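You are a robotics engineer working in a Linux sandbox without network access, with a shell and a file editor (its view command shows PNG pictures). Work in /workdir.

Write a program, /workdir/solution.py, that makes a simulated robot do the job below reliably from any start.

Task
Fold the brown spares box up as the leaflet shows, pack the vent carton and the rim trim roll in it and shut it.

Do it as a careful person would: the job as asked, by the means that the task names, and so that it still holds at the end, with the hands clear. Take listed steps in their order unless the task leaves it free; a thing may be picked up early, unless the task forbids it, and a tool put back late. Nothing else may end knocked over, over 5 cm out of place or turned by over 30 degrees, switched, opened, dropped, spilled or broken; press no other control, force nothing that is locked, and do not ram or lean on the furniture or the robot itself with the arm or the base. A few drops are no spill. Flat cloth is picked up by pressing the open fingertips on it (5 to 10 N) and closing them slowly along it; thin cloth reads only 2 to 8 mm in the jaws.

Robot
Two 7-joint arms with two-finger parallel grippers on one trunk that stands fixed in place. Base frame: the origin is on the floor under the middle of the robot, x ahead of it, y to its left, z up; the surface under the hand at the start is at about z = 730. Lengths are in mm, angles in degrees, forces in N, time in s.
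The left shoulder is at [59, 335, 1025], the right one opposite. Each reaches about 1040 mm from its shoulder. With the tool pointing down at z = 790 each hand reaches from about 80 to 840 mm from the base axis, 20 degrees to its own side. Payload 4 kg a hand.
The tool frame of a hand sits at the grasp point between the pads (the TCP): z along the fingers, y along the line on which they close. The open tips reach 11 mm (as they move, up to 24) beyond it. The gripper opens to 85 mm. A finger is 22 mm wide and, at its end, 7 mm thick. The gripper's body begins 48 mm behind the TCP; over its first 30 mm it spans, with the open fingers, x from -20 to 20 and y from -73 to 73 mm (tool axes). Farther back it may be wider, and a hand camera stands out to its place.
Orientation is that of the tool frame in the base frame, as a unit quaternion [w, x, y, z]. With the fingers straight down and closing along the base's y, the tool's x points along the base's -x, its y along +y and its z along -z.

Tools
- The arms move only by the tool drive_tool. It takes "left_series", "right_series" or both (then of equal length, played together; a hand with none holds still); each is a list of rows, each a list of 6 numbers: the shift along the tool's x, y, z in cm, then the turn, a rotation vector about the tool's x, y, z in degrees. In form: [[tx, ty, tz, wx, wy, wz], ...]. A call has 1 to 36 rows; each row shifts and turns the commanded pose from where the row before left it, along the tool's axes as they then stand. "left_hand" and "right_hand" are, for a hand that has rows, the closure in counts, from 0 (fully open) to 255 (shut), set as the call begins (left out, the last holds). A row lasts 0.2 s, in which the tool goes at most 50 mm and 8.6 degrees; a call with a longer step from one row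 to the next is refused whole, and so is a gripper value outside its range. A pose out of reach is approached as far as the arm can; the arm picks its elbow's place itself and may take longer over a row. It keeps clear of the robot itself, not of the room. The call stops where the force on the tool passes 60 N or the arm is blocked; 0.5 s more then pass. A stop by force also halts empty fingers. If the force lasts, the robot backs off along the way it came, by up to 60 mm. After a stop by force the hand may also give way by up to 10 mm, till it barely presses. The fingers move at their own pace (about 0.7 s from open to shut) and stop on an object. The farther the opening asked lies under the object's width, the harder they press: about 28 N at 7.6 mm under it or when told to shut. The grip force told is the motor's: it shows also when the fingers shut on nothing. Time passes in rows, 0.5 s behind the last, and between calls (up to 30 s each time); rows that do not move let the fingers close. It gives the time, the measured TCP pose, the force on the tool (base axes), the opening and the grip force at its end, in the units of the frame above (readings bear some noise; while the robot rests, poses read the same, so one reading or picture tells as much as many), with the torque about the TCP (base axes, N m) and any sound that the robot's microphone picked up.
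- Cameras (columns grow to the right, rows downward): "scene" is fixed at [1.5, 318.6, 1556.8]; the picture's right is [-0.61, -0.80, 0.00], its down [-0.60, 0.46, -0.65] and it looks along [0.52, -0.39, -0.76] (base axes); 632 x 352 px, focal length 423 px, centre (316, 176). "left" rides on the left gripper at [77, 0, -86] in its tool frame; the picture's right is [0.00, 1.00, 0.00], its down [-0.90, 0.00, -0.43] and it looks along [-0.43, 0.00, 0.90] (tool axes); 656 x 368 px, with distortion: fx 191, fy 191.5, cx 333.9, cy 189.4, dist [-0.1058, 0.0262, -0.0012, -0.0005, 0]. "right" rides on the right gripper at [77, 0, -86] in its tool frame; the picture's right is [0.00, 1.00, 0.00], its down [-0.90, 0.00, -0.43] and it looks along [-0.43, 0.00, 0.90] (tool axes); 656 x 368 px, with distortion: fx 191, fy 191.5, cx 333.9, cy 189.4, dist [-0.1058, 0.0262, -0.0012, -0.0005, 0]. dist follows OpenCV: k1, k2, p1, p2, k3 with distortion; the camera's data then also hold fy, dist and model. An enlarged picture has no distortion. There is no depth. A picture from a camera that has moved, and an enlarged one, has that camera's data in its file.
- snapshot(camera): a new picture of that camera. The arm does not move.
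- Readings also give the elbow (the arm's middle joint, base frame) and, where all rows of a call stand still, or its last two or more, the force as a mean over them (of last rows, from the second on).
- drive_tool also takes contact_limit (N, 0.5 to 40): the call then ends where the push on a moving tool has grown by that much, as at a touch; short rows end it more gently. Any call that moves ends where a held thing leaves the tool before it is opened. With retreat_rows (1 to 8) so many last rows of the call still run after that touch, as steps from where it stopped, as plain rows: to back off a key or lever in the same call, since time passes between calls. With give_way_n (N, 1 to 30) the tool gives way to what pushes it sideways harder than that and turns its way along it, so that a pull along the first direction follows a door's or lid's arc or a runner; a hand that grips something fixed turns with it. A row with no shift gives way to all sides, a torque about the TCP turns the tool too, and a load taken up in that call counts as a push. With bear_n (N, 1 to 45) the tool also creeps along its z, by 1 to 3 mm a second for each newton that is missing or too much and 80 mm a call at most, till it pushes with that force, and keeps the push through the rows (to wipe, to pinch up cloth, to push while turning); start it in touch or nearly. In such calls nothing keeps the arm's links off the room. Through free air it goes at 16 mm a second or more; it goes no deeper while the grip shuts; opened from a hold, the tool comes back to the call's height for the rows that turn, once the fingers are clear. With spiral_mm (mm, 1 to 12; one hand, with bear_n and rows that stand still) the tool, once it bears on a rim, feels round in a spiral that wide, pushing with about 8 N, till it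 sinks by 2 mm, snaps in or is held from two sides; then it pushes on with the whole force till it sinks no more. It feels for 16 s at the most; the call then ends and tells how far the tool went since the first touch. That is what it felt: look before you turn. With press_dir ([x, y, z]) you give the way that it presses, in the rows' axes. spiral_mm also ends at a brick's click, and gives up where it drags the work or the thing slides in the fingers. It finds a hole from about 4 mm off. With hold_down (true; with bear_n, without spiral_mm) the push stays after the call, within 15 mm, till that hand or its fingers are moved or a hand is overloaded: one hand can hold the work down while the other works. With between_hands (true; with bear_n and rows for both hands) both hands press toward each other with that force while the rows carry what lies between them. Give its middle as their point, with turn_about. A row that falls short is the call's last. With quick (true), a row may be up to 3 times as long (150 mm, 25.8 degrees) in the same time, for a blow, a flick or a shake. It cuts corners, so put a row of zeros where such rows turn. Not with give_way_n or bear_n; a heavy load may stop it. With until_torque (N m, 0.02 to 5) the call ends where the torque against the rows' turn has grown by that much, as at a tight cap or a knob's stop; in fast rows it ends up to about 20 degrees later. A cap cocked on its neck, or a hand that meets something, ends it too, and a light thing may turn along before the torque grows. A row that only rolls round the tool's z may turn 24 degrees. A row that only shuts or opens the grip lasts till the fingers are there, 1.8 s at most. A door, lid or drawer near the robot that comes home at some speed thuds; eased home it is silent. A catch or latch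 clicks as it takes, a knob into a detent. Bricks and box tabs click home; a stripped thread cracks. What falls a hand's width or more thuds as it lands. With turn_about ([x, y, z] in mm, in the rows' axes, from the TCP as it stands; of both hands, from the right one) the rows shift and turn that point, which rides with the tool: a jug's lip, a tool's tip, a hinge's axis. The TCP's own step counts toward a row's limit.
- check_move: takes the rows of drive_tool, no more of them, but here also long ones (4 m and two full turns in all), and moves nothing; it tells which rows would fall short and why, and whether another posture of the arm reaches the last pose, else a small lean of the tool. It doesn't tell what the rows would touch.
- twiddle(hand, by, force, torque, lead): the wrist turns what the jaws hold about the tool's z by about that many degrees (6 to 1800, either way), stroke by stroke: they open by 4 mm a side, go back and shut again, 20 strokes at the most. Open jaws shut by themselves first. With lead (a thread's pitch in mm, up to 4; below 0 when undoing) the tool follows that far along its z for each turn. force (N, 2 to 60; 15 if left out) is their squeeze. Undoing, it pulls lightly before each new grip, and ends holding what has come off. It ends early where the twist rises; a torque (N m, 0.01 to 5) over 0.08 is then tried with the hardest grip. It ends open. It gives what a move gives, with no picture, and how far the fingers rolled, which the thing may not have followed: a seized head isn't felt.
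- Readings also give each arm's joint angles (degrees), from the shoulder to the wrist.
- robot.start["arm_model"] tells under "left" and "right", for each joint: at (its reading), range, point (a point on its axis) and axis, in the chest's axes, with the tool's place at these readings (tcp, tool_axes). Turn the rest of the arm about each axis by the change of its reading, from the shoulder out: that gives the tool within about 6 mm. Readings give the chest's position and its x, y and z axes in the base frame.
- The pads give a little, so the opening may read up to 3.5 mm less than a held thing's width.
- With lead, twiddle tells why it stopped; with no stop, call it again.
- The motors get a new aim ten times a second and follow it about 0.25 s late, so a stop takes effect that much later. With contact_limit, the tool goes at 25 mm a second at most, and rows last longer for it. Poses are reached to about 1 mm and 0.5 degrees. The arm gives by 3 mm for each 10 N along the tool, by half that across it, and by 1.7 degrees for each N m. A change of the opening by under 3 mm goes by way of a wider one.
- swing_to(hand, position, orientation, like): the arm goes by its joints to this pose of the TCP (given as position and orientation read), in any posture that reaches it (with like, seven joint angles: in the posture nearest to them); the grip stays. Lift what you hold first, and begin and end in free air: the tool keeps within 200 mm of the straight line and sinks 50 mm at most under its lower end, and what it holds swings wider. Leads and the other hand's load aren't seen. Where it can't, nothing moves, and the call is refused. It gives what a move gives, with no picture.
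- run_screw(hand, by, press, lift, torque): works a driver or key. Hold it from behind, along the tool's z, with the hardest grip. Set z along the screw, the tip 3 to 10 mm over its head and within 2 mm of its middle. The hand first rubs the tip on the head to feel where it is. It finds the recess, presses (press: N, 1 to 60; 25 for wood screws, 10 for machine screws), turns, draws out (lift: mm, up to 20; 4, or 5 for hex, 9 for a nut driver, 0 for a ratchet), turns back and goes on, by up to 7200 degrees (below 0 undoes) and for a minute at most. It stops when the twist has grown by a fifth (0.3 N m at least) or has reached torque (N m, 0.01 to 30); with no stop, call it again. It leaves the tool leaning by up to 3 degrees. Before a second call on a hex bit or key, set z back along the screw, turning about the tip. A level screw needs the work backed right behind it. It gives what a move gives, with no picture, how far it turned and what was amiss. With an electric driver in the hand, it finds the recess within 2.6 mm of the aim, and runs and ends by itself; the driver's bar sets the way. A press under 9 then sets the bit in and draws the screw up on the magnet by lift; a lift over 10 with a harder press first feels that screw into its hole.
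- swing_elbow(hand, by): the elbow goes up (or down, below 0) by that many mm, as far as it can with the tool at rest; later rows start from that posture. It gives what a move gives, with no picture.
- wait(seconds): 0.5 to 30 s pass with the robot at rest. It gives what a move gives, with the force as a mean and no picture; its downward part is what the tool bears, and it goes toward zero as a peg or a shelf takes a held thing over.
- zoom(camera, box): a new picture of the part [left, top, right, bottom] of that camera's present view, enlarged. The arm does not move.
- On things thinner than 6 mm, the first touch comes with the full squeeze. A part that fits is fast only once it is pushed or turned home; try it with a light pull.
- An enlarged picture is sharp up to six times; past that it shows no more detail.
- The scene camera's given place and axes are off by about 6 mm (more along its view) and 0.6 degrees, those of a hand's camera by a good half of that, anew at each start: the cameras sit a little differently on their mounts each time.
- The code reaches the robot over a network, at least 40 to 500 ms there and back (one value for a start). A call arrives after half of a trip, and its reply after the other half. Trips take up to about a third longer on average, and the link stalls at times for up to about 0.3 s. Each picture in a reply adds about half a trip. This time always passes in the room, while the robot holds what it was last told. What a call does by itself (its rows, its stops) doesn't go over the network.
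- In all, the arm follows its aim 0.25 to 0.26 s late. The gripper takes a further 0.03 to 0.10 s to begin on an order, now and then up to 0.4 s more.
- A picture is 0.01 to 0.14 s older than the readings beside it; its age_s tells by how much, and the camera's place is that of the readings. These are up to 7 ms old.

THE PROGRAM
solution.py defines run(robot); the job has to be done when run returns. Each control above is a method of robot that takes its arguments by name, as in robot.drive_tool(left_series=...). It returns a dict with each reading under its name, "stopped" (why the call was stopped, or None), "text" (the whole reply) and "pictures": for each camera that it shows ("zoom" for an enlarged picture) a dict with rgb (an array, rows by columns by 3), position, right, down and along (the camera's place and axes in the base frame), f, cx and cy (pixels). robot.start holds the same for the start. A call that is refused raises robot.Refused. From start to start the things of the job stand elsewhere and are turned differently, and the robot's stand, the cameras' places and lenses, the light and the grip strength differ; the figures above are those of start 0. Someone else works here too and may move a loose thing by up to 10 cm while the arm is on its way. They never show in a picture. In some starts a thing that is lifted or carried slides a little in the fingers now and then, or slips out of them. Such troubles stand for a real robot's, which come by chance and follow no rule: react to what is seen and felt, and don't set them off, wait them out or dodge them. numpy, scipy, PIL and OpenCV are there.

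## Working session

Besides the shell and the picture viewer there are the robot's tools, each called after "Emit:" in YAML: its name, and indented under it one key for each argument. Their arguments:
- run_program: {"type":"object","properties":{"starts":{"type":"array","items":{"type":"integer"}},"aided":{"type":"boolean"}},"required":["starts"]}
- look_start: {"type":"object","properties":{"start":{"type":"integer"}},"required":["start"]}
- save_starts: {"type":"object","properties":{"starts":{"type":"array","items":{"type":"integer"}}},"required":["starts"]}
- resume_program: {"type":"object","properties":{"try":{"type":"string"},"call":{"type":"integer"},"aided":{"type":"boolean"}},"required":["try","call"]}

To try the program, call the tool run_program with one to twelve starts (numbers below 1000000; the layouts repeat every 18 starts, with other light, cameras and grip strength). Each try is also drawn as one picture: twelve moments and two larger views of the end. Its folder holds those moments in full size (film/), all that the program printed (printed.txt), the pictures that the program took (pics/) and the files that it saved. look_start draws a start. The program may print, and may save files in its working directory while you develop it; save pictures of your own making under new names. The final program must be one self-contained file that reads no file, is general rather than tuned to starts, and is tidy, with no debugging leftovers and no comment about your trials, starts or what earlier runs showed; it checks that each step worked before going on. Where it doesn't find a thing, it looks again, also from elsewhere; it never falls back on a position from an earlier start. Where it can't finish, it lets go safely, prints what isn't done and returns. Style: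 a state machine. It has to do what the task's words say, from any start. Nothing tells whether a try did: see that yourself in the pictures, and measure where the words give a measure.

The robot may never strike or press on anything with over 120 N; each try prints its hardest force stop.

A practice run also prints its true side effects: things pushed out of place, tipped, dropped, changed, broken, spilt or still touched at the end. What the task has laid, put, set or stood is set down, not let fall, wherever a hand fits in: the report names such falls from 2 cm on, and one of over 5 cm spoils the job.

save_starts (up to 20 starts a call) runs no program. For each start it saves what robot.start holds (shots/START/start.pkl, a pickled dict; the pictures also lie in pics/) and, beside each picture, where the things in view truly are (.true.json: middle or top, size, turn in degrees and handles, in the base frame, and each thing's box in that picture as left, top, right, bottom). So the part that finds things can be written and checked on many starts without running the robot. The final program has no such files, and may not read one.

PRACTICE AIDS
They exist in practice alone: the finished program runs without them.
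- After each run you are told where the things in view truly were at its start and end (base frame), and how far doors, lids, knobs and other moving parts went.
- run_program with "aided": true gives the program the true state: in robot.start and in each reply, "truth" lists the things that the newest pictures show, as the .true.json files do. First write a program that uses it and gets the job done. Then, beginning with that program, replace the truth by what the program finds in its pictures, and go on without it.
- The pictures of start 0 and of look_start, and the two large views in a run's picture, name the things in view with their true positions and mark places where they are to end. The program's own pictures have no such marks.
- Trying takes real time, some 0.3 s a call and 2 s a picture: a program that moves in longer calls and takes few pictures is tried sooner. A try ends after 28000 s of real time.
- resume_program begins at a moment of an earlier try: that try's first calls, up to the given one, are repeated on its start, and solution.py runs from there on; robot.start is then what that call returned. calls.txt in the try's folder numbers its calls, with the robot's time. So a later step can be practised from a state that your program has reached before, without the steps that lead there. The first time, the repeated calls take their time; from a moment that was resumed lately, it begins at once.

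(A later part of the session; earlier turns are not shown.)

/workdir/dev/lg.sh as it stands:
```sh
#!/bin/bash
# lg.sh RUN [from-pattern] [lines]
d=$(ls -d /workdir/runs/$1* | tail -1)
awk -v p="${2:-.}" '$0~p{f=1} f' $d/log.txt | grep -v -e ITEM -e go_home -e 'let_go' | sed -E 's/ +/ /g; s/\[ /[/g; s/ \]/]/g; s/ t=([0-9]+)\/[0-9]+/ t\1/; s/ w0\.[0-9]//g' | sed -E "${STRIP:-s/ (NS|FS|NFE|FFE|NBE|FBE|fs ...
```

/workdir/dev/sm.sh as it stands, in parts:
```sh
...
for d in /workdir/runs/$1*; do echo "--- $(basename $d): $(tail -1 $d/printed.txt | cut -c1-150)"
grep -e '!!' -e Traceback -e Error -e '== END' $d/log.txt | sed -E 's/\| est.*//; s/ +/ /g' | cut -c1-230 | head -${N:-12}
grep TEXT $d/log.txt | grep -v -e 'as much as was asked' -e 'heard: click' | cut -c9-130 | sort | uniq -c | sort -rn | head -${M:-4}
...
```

```bash
cd /workdir; W=150 dev/lg.sh 052_start20 '^   .252' 18; for s in 18 21 23 24; do echo "-- $s"; grep -e crease_wall -e raise_front -e 'lock_front_wall . .[0-9 ]*[67][0-9]\.' -e 'set_against_edge . .-[12]' -e pinch_front runs/052_start$s/log.txt | sed -E 's/ +/ /g; s/\[ /[/g; s/ \]/]/g; s/ t=[0-9\/]+//; s/ (NS|FS|NFE|FFE|NBE|FBE|NW|FWg)=-?[0-9]+\??//g; s/ w0\.[0-9]//; s/_(front_wall|wall_top|against_edge)//' | tail -22 | awk 'NR==3||NR==4||NR==5||NR==7||NR==11||NR==13||NR>=17' | cut -c1-120; done
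```

```text
 [252] t517 pinch_front_wall l [-19.7 67.6 28.2] e[0.3 -3.9 4.2] F[-0.1 -3.4 4.2] w43.4 FW=87 WT=97 IW=23
 [253] t519 pinch_front_wall l [-19.6 67.8 24.5] e[0.4 -0.2 5.5] F[-1.3 1.5 8.3] w31.4 FW=88 WT=98 IW=36
 TEXT stopped in row 4 (left hand): the held thing left the tool; the commanded pose is now the measured one
 [254] t520 pinch_front_wall l [-19.6 68. 14.7] e[0. 0. 0.] F[-0.2 -0.8 0.1] w31.4 FW=89 WT=97 IW=47
 [255] t522 pinch_front_wall l [-18.2 66.8 13.] e[1.8 -1.7 7.] F[-1.2 3.5 7.9] w31.9 FW=89 WT=98 IW=47
 [256] t523 pinch_front_wall l [-18.2 65.7 2.8] e[1.8 -1.3 3.8] F[-1.3 0.6 3.] w35.5 FW=89 WT=97 IW=45
 [257] t525 pinch_front_wall l [-19.3 68.9 3.2] e[0.7 -1.1 1.2] F[0.2 0.5 -0.6] w29.5 FW=89 WT=97 IW=56
 [258] t526 pinch_front_wall l [-19.7 71.2 4.4] e[0.3 -2.3 0.9] F[0.8 -1.5 -0.3] w25.6 FW=89 WT=96 IW=62
 [259] t528 pinch_front_wall l [-19.7 74.7 6.3] e[0.3 -2.8 1.8] F[-0.7 -2.7 0.4] w22.0 FW=88 WT=87 IW=77 BW=1
 [260] t529 pinch_front_wall l [-19.7 77.2 5.6] e[0.3 -1.3 0.6] F[0.8 -1.7 0.3] w18.2 FW=89 WT=77 IW=91 BW=1
 [261] t531 pinch_front_wall l [-18.7 79.2 8.3] e[1.3 0.7 0.3] F[0.9 3. -1.4] w10.6 FW=90 WT=70 IW=109 BW=2
 [262] t534 lock_front_wall r [72.7 77.9 81.8] e[0.7 -0.1 -3.2] F[0.2 -0.2 -0.6] FW=90 WT=72 IW=108 BW=-1
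 [263] t536 lock_front_wall r [72.3 77.5 57.4] e[0.3 0.3 -1.6] F[0.1 -0.1 0.1] FW=90 WT=72 IW=108 BW=-1
 TEXT heard: click, click
 [264] t539 lock_front_wall r [72.6 78.5 48.6] e[7.8 -1.8 19.1] F[-2.7 -6. 36.8] FW=90 WT=95 IW=86
 [265] t541 lock_front_wall l [-19.9 79.1 6.2] e[0.1 0.6 -1.8] F[1.4 0.2 -1.6] w9.3 FW=90 WT=95 IW=86 BW=-1
 [266] t543 lock_front_wall l [-19.7 79.1 7.1] e[0.3 0.6 -0.9] F[1. 0.3 0.3] w34.6 FW=89 WT=95 IW=85 BW=-2 LID=-1
 [267] t545 lock_front_wall r [72.6 80.9 96.2] e[1.1 0.7 -3.8] F[0.3 -0.3 0.5] l [-18.8 76.7 101.5] e[0.9 -2.4 1.5] F[-0.7 -0.1 -0.5] w34.6 FW=89 WT=9
-- 18
 [159] raise l [-19.8 86.9 74.3] e[0.4 -0.3 2.8] F[-0.7 1.7 2.9] FW=61 WT=47 IW=21
 [160] raise l [-19.5 51.9 61.2] e[0.5 -1.7 5.2] F[1.1 -1.1 4.2] FW=89 WT=54 IW=20
 [161] raise l [-19.6 53.6 59.3] e[0.4 -3.4 4.3] F[-0.4 -1. 5.8] FW=86 WT=60 IW=20
 [163] pinch l [-18.8 69.7 26.9] e[1.2 -1.8 2.9] F[-0.3 -0.3 5.] w46.0 FW=91 WT=97 IW=25
 [167] pinch l [-17.2 66.3 3.7] e[2.8 -0.7 4.7] F[0.4 -0.2 5.3] w34.0 FW=90 WT=98 IW=47
 [169] pinch l [-18.6 72.3 5.4] e[1.4 -1.2 1.9] F[-0.2 1.4 0.3] w22.9 FW=88 WT=89 IW=73 BW=1
 [173] lock r [73. 77.6 56.8] e[1. -0. -2.2] F[-0.2 -0.2 -0.3] FW=90 WT=72 IW=108
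 [174] lock r [73. 76.8 47.9] e[9. -3.5 20.6] F[-3. -9.9 37.6] FW=90 WT=76 IW=104 BW=-1
 [177] lock r [74. 81.7 98.9] e[1. -0.1 -1.1] F[0.5 0.9 0.1] l [-17.4 80.2 100.7] e[1.7 0.2 0.7] F[-0.3 0.4 -0.2] w34.4 
 [212] set r [-143.2 -236.4 68.4] e[3.3 -1.4 -1.6] F[-0. -0.4 -0.3] FW=89? WT=94 IW=85
 [213] set r [-146.2 -236.4 5.5] e[0.3 -1.4 -0.5] F[-0.7 -0.2 0.5] FW=89? WT=94 IW=85
 [214] set r [-138.9 -235.1 0.3] e[-9.7 -0.6 0.3] F[-13.9 -1.2 7.2] FW=89? WT=94 IW=85
-- 21
 [200] raise l [-21.3 188. 1.1] e[-1.3 4. 0.1] F[0. 7. 0.9] WT=6 IW=8
 [201] raise l [-20.4 87.4 73.3] e[-0.4 0.1 1.9] F[0.5 2.5 4.2] FW=64 WT=40 IW=24
 [202] raise l [-19.9 52. 57.6] e[0.1 -1.5 1.6] F[-0.7 2.2 4.8] FW=91 WT=53 IW=24
 [204] raise l [-19.3 65.9 55.7] e[0.7 -0.6 1.7] F[0.1 1. 2.5] w45.9 FW=91 WT=56 IW=21
 [208] pinch l [-19.2 66. 2.] e[0.8 -1. 3.] F[-1.4 3.4 8.9] w35.0 FW=89 WT=97 IW=46
 [210] pinch l [-18.9 71.3 3.2] e[1.1 -2.2 -0.3] F[3.2 -1.1 -3.] w24.9 FW=89 WT=95 IW=64
 [214] lock r [72.4 76.5 60.] e[0.4 0. 1.] F[-0.4 0.4 -0.8] FW=90 WT=71 IW=109
 [215] lock r [71.1 77.6 48.8] e[7.1 2.6 25.7] F[-2.8 -11. 36.9] FW=90 WT=81 IW=99 BW=-1
 [218] lock r [70.2 83.6 101.9] e[-0.9 1.4 1.9] F[-0.6 0.2 0.2] l [-19.2 77.1 99.3] e[0.2 0. -0.7] F[0.4 0.1 -0.3] w34.8
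 [253] set r [-144.7 -234.8 70.5] e[1.8 0.2 0.5] F[0.9 -0.5 0.1] FW=89? WT=93? IW=86
 [254] set r [-145.7 -234.6 6.1] e[0.8 0.4 -0.4] F[-0.1 -0.6 0.8] FW=89? WT=93? IW=86
 [255] set r [-139.6 -235.4 0.6] e[-8.6 -2.6 0.7] F[-14.1 -1.8 7.] FW=89? WT=93? IW=86
-- 23
 [236] raise l [-20. 87.4 73.] e[-0. 0.1 1.5] F[-0.2 1.7 2.5] FW=58 WT=52 IW=20
 [237] raise l [-20.3 52. 58.9] e[-0.3 -1.6 2.9] F[-0.5 -1.1 3.7] FW=84 WT=63 IW=20
 [238] raise l [-20. 54.4 57.8] e[-0. -2.6 2.8] F[-1.2 -1.5 4.7] FW=82 WT=65 IW=20
 [240] pinch l [-19.8 69. 26.6] e[0.2 -2.5 2.6] F[1.1 -0.3 6.] w46.6 FW=91 WT=98 IW=24
 [244] pinch l [-19.2 67. 2.2] e[0.8 -0. 3.2] F[0.2 0.9 8.2] w34.0 FW=90 WT=97 IW=48
 [246] pinch l [-19.5 72.7 4.5] e[0.5 -0.8 1.] F[0.9 -3.9 0.] w24.7 FW=89 WT=94 IW=65
 [250] lock r [72.5 78.8 57.] e[0.5 1.1 -2.] F[0.2 0.1 0.] FW=90 WT=72 IW=109
 [251] lock r [71.3 78.4 48.4] e[7.1 2.2 24.] F[-4.2 -10.7 38.6] FW=90 WT=84 IW=97 BW=-1
 [254] lock r [72.4 82.9 98.3] e[1.2 0. -1.7] F[-0.2 0.1 0.] l [-18.6 79. 101.1] e[1.1 0.3 1.1] F[0.7 -0.1 0.4] w34.3 FW
 [289] set r [-149. -237.3 69.9] e[-2.5 -2.3 -0.6] F[-0.6 -0.1 0.3] FW=89? WT=94? IW=85
 [290] set r [-145.7 -235.2 6.2] e[0.8 -0.2 -0.9] F[-0.2 0.1 0.6] FW=89? WT=94? IW=85
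 [291] set r [-140.2 -235.8 1.3] e[-9. -2.6 0.9] F[-16.2 -1.8 10.6] FW=89? WT=94? IW=85
-- 24
 [219] raise r [-18.9 53.3 58.7] e[1.1 -0.2 2.7] F[0.7 2. 5.5] FW=92 WT=28 IW=50
 [220] raise r [-18.8 54.2 57.7] e[1.2 -2.8 2.7] F[-0.2 -1. 5.2] FW=90 WT=28 IW=54
 [221] raise r [-18.5 65.8 55.7] e[1.5 -0.7 1.7] F[0.2 1. 3.6] w46.4 FW=92 WT=29 IW=51
 [223] pinch r [-18.5 69.7 24.7] e[1.5 1.7 5.7] F[-0.7 4.9 12.5] w31.5 FW=91 WT=31 IW=106
 [227] pinch r [-18.6 70.8 2.3] e[1.4 -2.7 -1.2] F[0.9 -4.4 -8.8] w32.7 FW=89 WT=15 IW=123
 [229] pinch r [-18.3 76.6 3.2] e[1.7 -1.9 -1.8] F[0.7 -2.9 -6.1] w24.0 FW=90 WT=29 IW=126
 [233] lock l [72.5 78.1 58.9] e[0.5 0.7 -0.1] F[-0.2 0.5 3.3] FW=91 WT=59 IW=120 BW=-1
 [234] lock l [73.6 80.2 52.] e[10.4 5.3 33.7] F[-0.6 -8.5 39.] FW=90 WT=61 IW=119 BW=-1
 [237] lock l [71.5 84.8 100.9] e[0.4 1.6 0.9] F[-0.1 -0.3 0.9] r [-19. 77.2 100.6] e[0.4 -1.2 0.6] F[-0.6 0.5 0.] w34.6
 [272] set l [-145.8 -233.6 71.] e[0.7 1.4 1.] F[0.4 0. -0.4] FW=89? WT=83 IW=96
 [273] set l [-146.8 -234.5 4.8] e[-0.3 0.5 -1.2] F[0.4 -0.2 0.8] FW=89? WT=83 IW=96
 [274] set l [-139.9 -234.5 0.3] e[-9.1 -0.4 0.4] F[-15.7 -1. 6.5] FW=89? WT=83 IW=96
```

```bash
cd /workdir; W=220 dev/lg.sh 052_start23 '^   .8[0-9]\]' 44 | grep -v -e pick_up -e carry -e set_down| sed -E 's/ e\[[^]]*\]//g; s/est //; s/,729\.[0-9]//; s/, 73[12]\.0//' | cut -c1-170; echo;  W=250 dev/lg.sh 052_start20 '== .* shut the lid' 9 | sed -E 's/ e\[[^]]*\]//g; s/(FW|WT|IW|NW|FWg|fw|wt|iw|nw)=[0-9]+\?? ?//g'
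```

```text
 [84] t121 LOOK q=0.96 (421.3,-214.3) 14.4 | box [422.0, -215.0] -165.0 0 
 [85] t125 drag_box l [-0.7 0.8 90.4] F[0.3 0.4 -0.8] r [1.6 -243.4 93.7] F[0.4 0.2 0.2] 
 [86] t130 drag_box l [-0.3 -0.6 10.3] F[-0.3 -0.3 -0.4] r [-0.7 -244.5 11.9] F[-0.3 0.3 -0.4] 
 [87] t131 drag_box l [-0.3 0.9 3.1] F[0.8 2.5 12.6] r [-1.4 -244.5 3.] F[-1.7 0.1 9.4] 
 [89] t131 LOOK q=0.94 (421.9,-214.1) 14.5 | box [422.0, -215.0] -165.0 0 
 TEXT stopped in row 26 (right hand): the force on the tool passed its limit at 60 N (the readings are from after the stop); the commanded pose is now the measured one
 [90] t137 drag_box l [11.7 176.4 3.2] F[0.6 1. 2.3] r [-30.7 -65.3 3.4] F[-0.7 0.6 0.9] FWg=1 FL=1
!! SETBACK [90] t137 Setback stopped in row 26 (right hand): the force on the tool passed its limit at 60 N (the readings are from after the stop); the commanded pose is 
== [90] t137 recover | FWg=1 FL=1 box [394.0, -94.0] -171.0 0 | (421.9,-214.1) 14.5 
== [94] t144 fold the far side | FWg=1 FL=1 box [394.0, -94.0] -171.0 0 | (421.9,-214.1) 14.5 
 [99] t147 LOOK q=0.96 (394.4,-93.3) 8.7 | box [394.0, -94.0] -171.0 0 
!! SETBACK [99] t147 Misplaced the things are not where the work needs them
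== [99] t147 arrange | FWg=1? FL=1? box [394.0, -94.0] -171.0 0 | (394.4,-93.3) 8.7 
 [108] t154 LOOK q=0.95 (394.4,-93.4) 8.7 | box [394.0, -94.0] -171.0 0 
 PLACE [370. 60. 729.6] 1
 [109] t156 drag_box l [0.5 -0.5 91.] F[-1.2 0.5 -0.1] r [1.4 -245.6 92.2] F[-0.7 -0.1 -0.7] FWg=1 FL=1
 [110] t160 drag_box l [1. -1. 11.6] F[0.3 0.2 1.] r [-0.7 -245.2 11.2] F[0.3 0.1 -0.1] FWg=1 FL=1
 [111] t162 drag_box l [0.5 0.8 3.1] F[-1. 2.1 11.2] r [-0.4 -245.7 2.9] F[0.1 -2.1 11.8] FWg=1 FL=1
 [113] t162 LOOK q=0.94 (394.6,-93.2) 8.8 | box [394.0, -94.0] -171.0 0 
 [114] t167 drag_box l [1. 156.5 3.] F[0.8 -7. 23.] r [-41.5 -84.8 2.6] F[0.6 -11.2 23.7] FWg=1 FL=1
 [116] t167 LOOK q=0.90 (373.5,20.9) 2.3 | box [374.0, 20.0] -178.0 0 
 [117] t169 drag_box l [-0.8 83. 3.] F[-0.6 -4.6 18.] r [-26.7 -162.1 3.] F[2.1 -7.8 20.7] FWg=1 FL=1
 [119] t169 LOOK q=0.82 (370.4,49.8) 0.8 | box [370.0, 49.0] -179.0 0 
 [120] t171 drag_box l [-0.6 68.1 3.1] F[-1.2 -4.7 19.5] r [-23.9 -178.3 2.8] F[0.9 -8.2 20.8] FWg=1 FL=1
 [122] t171 LOOK q=0.78 (369.5,59.0) 0.1 | box [369.0, 58.0] -180.0 0 
!! SETBACK [122] t171 Misplaced a finger is not on the box
== [122] t171 arrange | FWg=1 FL=1 box [369.0, 58.0] -180.0 0 | (369.5,59.0) 0.1 
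 [131] t179 LOOK q=0.97 (369.1,60.1) 0.0 | box [368.0, 60.0] -180.0 0 
 PLACE [370. 60. 729.6] 1
== [131] t179 fold the far side | FWg=1 FL=1 box [368.0, 60.0] -180.0 0 | (369.1,60.1) 0.0 
 [135] t181 LOOK q=0.97 (368.9,60.6) 0.0 | box [368.0, 60.0] -180.0 0 
 [136] t183 pin l [-64.4 20.8 71.6] F[0.5 -0.2 0.7] r [19.6 -210.1 209.9] F[-0.3 -0.2 0.3] FWg=1 FL=1?
 [137] t186 hold_down l [-62.4 20.1 11.7] F[0.1 -1.2 0.6] FWg=1? FL=1?
 [138] t188 hold_down l [-62.5 20.2 3.9] F[-7.2 1.8 39.] FWg=1? FL=1?
 [139] t188 LOOK q=0.96 (368.9,60.3) 0.1 | box [369.0, 60.0] -180.0 0 
 [140] t189 inspect r [19.1 -210.1 210.1] F[-0.4 -0.6 0.3] FWg=1? FL=1?
 [141] t189 LOOK q=0.97 (368.9,60.3) 0.0 | box [369.0, 60.0] -180.0 0 FWg=1? FL=1?
 [142] t191 set_against_edge r [158.4 -15.7 69.2] F[-1.3 0.6 0.8] FWg=1 FL=1?
 [143] t194 set_against_edge r [159.1 -15.4 6.6] F[0.8 1.1 0.1] FWg=1 FL=1?
 [144] t196 set_against_edge r [152.3 -16.2 0.6] F[16.5 -1.7 4.3] FWg=1 FL=1?
 [145] t198 fold_panel r [145.8 -16.2 23.5] F[17.2 -0.4 4.7] FWg=1 FL=1?
 [146] t199 fold_panel r [160.9 -16.6 1.8] F[-0.1 -0.3 0.1] FWg=1 FL=1?
 [147] t202 fold_panel r [81.6 -14.6 28.8] F[6. 0.9 2.2] FWg=1 FL=1?
 [148] t203 fold_panel r [79.2 -14.6 26.3] F[6.3 1. 8.9] FWg=1 FL=1?

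== [400] t799 shut the lid | BW=40 LID=8 FL=51 box [428.0, -190.0, 731.0] -178.0 0 | est (427.8,-189.0,729.7) 1.5 bw=40 l=7 f=52 
 [405] t804 LOOK q=0.74 est (427.3,-189.0,729.7) 1.7 bw=95 l=93 f=87 | box [428.0, -190.0, 731.0] -178.0 0 BW=40 LID=8 FL=51
 [406] t809 shut_lid r [-1.4 49.1 110.8] F[0.4 -0.2 -0.7] l [19.8 259.4 227.5] F[-0.7 -0.6 0.1] BW=40 LID=8 FL=51?
 [407] t813 shut_lid r [0.3 44.6 45.2] F[-0.6 0.3 -0.2] BW=40 LID=8 FL=51?
 [408] t817 shut_lid r [-0.8 45.3 150.3] F[1.5 -0.3 -1.] BW=40 LID=8 FL=51?
 [409] t819 shut_lid r [-80. -109.4 149.4] F[-0.4 0.3 0.8] l [-81. 132.9 151.] F[0.3 -0. -0.9] BW=40 LID=8 FL=51
 [411] t819 LOOK q=0.90 est (427.3,-189.7,729.7) 1.6 bw=42 l=5 f=50 | box [428.0, -190.0, 731.0] -178.0 0 BW=40 LID=8 FL=51
!! SETBACK [411] t819 Setback the lid does not stay shut
== [411] t819 recover | BW=40 LID=8 FL=51 box [428.0, -190.0, 731.0] -178.0 0 | est (427.3,-189.7,729.7) 1.6 bw=42 l=5 f=50 awk: warning: escape sequence `\]' treated as plain `]'
```

```bash
cd /workdir; for s in 18 20 21 24; do echo "-- $s"; grep -A1 -e drag_box runs/052_start$s/log.txt | grep -e drag_box -e LOOK | sed -E 's/ +/ /g; s/\[ /[/g; s/ \]/]/g; s/ t=[0-9\/]+//; s/ e\[[^]]*\]//g; s/ w0\.[0-9]//g; s/est.*box//; s/drag_box//; s/ [A-Za-z]+=-?1\??//g' | grep -v -e ' [0-9][0-9]\.[0-9]*\] F' | cut -c1-120; done; grep -h -e pull_box runs/052_start24/log.txt | sed -E 's/ +/ /g; s/ (NS|FS|NFE|FFE|NBE|FBE|NW|FWg|FW|WT|IW)=-?[0-9]+\??//g' | cut -c1-150; grep -h -e 'tuck_flap' runs/052_start24/log.txt runs/052_start18/log.txt | sed -E 's/ +/ /g; s/ (NS|FS|NFE|FFE|NBE|FBE|NW|FWg|FW|WT|IW)=-?[0-9]+\??//g; s/ t=[0-9\/]+//; s/ w0\.[0-9]//g' | cut -c1-110
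```

```text
-- 18
 [43]  l [-0.7 1.3 3.] F[-1.3 2. 10.1] r [-0.9 -245.3 3.] F[-1.3 -0.5 10.] 
 [45] LOOK q=0.61  [526.0, -147.0, 731.0] -162.0 0 
 [46]  l [-62.6 8.9 3.] F[2.5 0.2 12.4] r [-139.2 -226.4 2.9] F[8.5 -3.1 20.7] 
 [48] LOOK q=0.61  [468.0, -160.0, 731.0] -176.0 0 
 [49]  l [1.3 -2.2 3.1] F[-2.7 -0.2 7.7] r [-32.7 -247. 2.7] F[9. 0.1 17.6] 
 [51] LOOK q=0.56  [468.0, -162.0, 731.0] -179.0 0 
-- 20
 [62]  l [0. -0.4 2.8] F[0.5 2. 10.1] r [-0.3 -244.4 2.8] F[-1.4 1. 11.9] 
 [64] LOOK q=0.65  [332.0, -251.0, 731.0] -172.0 0 
 [65]  l [104.2 48. 2.8] F[-6.5 -1.2 18.1] r [72.3 -194.5 2.8] F[-4.9 -4.8 15.1] 
 [67] LOOK q=0.67  [406.0, -201.0, 731.0] -175.0 0 
 [68]  l [50.7 21.9 2.9] F[-5.1 -0.7 16.8] r [8.7 -218.3 2.9] F[-0.6 -3.2 9.5] 
 [70] LOOK q=0.69  [422.0, -190.0, 731.0] -178.0 0 
 [71]  l [40.6 13.8 2.9] F[-7.2 1.1 16.8] r [2.1 -227. 3.] F[2.5 -0.3 8.3] 
 [73] LOOK q=0.64  [426.0, -189.0, 731.0] -179.0 0 
-- 21
 [81]  l [-0.6 -1.4 3.1] F[-1. 1.8 10.8] r [-0.4 -244.1 2.9] F[1. 0.2 14.4] 
 [83] LOOK q=0.88  [407.0, -39.0, 731.0] 164.0 0 
 [84]  l [-47.9 101.3 2.9] F[2.9 -5.3 20.7] r [18.7 -131.1 2.9] F[-0.6 -5.8 16.4] 
 [86] LOOK q=0.85  [403.0, 47.0, 731.0] 174.0 0 
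 [87]  l [-37.6 45.1 2.8] F[3.4 -2.3 18.5] r [15.3 -191. 2.9] F[-3.3 -6.6 18.]
 [89] LOOK q=0.86  [395.0, 66.0, 731.0] 178.0 0 
 [90]  l [-35.1 33.4 2.9] F[6.3 -0.9 17.3] r [13. -203.8 2.7] F[-2.6 -6.2 15.7]
 [92] LOOK q=0.86  [391.0, 71.0, 731.0] 179.0 0 
-- 24
 [81]  r [-1.1 -0.2 2.9] F[-2.7 -0.4 10.6] l [-0.3 -246. 3.] F[-0.3 -3.4 10.9] 
 [83] LOOK q=0.61  [477.0, -307.0, 731.0] 35.0 0 
 [84]  r [67.9 -175.9 2.9] F[-0.9 2.9 17.7] l [206.3 -373.9 2.4] F[-7.5 4.7 24.1]
 [86] LOOK q=0.65  [444.0, -149.0, 731.0] 6.0 0 
 [87]  r [-10.5 -49.2 3.] F[1.1 4.1 14.3] l [37.8 -283. 2.7] F[-5.2 5.5 20.]
 [89] LOOK q=0.62  [439.0, -132.0, 731.0] 1.0 0 
 [386] t=690/1028 pull_box r [-0.8 78.6 73.2] e[-0.8 0.3 0.2] F[-0.5 0.2 0.6] w40.0 BW=42? FL=48
 [389] t=691/1031 pull_box r [ 0.3 79.4 62.9] e[ 0.3 1.1 -0.1] F[ 0.6 -0.8 -0.2] w40.0 BW=42? FL=48
 [390] t=693/1033 pull_box r [ 0.1 78.6 33.5] e[0.1 0.3 0.5] F[0.8 0.1 0.2] w40.0 BW=42? FL=48
 [391] t=694/1035 pull_box r [-0. 78.5 33.5] e[-0. 0.2 0.5] F[ 0.1 -0.4 0.1] w9.7 BW=42? FL=48
 [392] t=696/1038 pull_box r [-3.8 57.4 33.6] e[ 0. -0.2 0.6] F[ 0. -0.2 -0.2] w9.7 l [ 26.7 -190.4 230.1] e[ 2.1 -0.5 0.1] F[-0.3 -0. 0. ] w0.2 BW=42
 [393] t=697/1040 pull_box r [-0.1 78.1 33.6] e[-0.1 -0.2 0.6] F[-0.3 -0.1 -0.6] w30.2 BW=42? FL=48
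 [394] t=698/1041 pull_box r [ 0.4 78.1 93.9] e[ 0.4 -0.2 0.9] F[-0.5 0.1 0.1] w30.2 BW=42? FL=48
 [404] tuck_flap r [-16.9 75.2 99.6] e[1.1 0.2 0.6] F[ 0.2 -0. 0.6] l [ 19.3 -200.5 260.6] e[-0.7 -0.5 0.6] F[
 [409] tuck_flap l [ 9.1 -290. 120.6] e[-0.9 -0. 0.6] F[ 0.1 0.9 -0.2] BW=41? FL=48
 [410] tuck_flap l [ 8.8 1.6 142.8] e[-1.2 -0.2 -0. ] F[ 0.4 -0.9 0.9] BW=91 LID=44 FL=48
 [411] tuck_flap l [ 9.6 21.7 117.5] e[-0.4 -0.6 0.4] F[0.8 0.3 0.9] BW=91 LID=58 FL=48
 [412] tuck_flap l [ 16.8 79.5 120.9] e[-1.2 -0.7 -0.5] F[-0.6 0.7 1.6] BW=90 LID=59 FL=48
 [413] tuck_flap l [17.5 73.3 84.2] e[-1.8 5.7 3. ] F[0.3 7.9 3.2] BW=85 LID=75 FL=107
 [414] tuck_flap l [17.5 81.3 49.2] e[-2.4 7.5 4.2] F[ 0.2 11.9 1. ] BW=86 LID=87 FL=97
 [415] tuck_flap l [17.2 95.3 48.8] e[-0.8 -0.1 -1.2] F[ 0.4 0.1 -0.2] BW=87 LID=87 FL=89
 [416] tuck_flap l [ 17.8 100.2 110.9] e[-0.2 0.8 0.8] F[-0. -0.1 0.2] BW=87 LID=87 FL=89
 [417] tuck_flap r [-17.1 135.6 80. ] e[0.6 0.7 1.2] F[ 0.1 -0.4 -0.5] BW=87 LID=87 FL=90
 [418] tuck_flap r [-18.7 173.8 199.9] e[-1. -1.1 1.1] F[-0.2 -0.2 0.1] l [ 19.8 -1.4 231.2] e[-0.2 -1.4 1.2] 
 [318] tuck_flap l [-16.9 74.9 100.6] e[ 1.1 -0.1 1.6] F[ 0.3 -0.2 0.1] r [ 20. -201.5 259.5] e[ 0. -1.5 -0.5]
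 [323] tuck_flap r [ 9.8 -291.3 119.6] e[-0.2 -1.3 -0.4] F[-0.7 0.4 0. ] BW=41? FL=53
 [324] tuck_flap r [ 8.7 0.9 142.5] e[-1.3 -0.9 -0.3] F[ 0.2 -1.1 0.2] BW=91 LID=44 FL=53
 [325] tuck_flap r [ 9.6 21.9 117.5] e[-0.4 -0.5 0.3] F[ 0.5 -0.8 0.1] BW=91 LID=58 FL=53
 [326] tuck_flap r [ 17.1 79.3 120.3] e[-0.9 -0.4 0.6] F[-0.3 -1.3 0.7] BW=90 LID=59 FL=53
 [327] tuck_flap r [17.3 70.2 83.5] e[-1. 2.8 1.6] F[-0.1 5.7 2.6] BW=85 LID=74 FL=110
 [328] tuck_flap r [18.9 79.5 48.2] e[-0.1 2.8 1.9] F[-1.4 5.5 4.2] BW=86 LID=85 FL=99
 [329] tuck_flap r [16.9 92.7 50.8] e[-1.1 -0.8 0.8] F[0.3 1. 0.6] BW=86 LID=85 FL=91
 [330] tuck_flap r [ 17.3 96.9 109.6] e[-0.7 -0.6 -0.4] F[-1.4 -0.6 -0.3] BW=86 LID=85 FL=91
 [331] tuck_flap l [-17. 133.3 79.4] e[ 0.3 -0.9 0.8] F[-0.2 -0.5 0.8] BW=86 LID=85 FL=91
 [332] tuck_flap l [-18.8 176.7 199.1] e[-1.6 2.5 0.4] F[-0.3 0.6 0.6] r [ 19.3 1.2 227.7] e[-0.7 1.2 -2.3] F[
```

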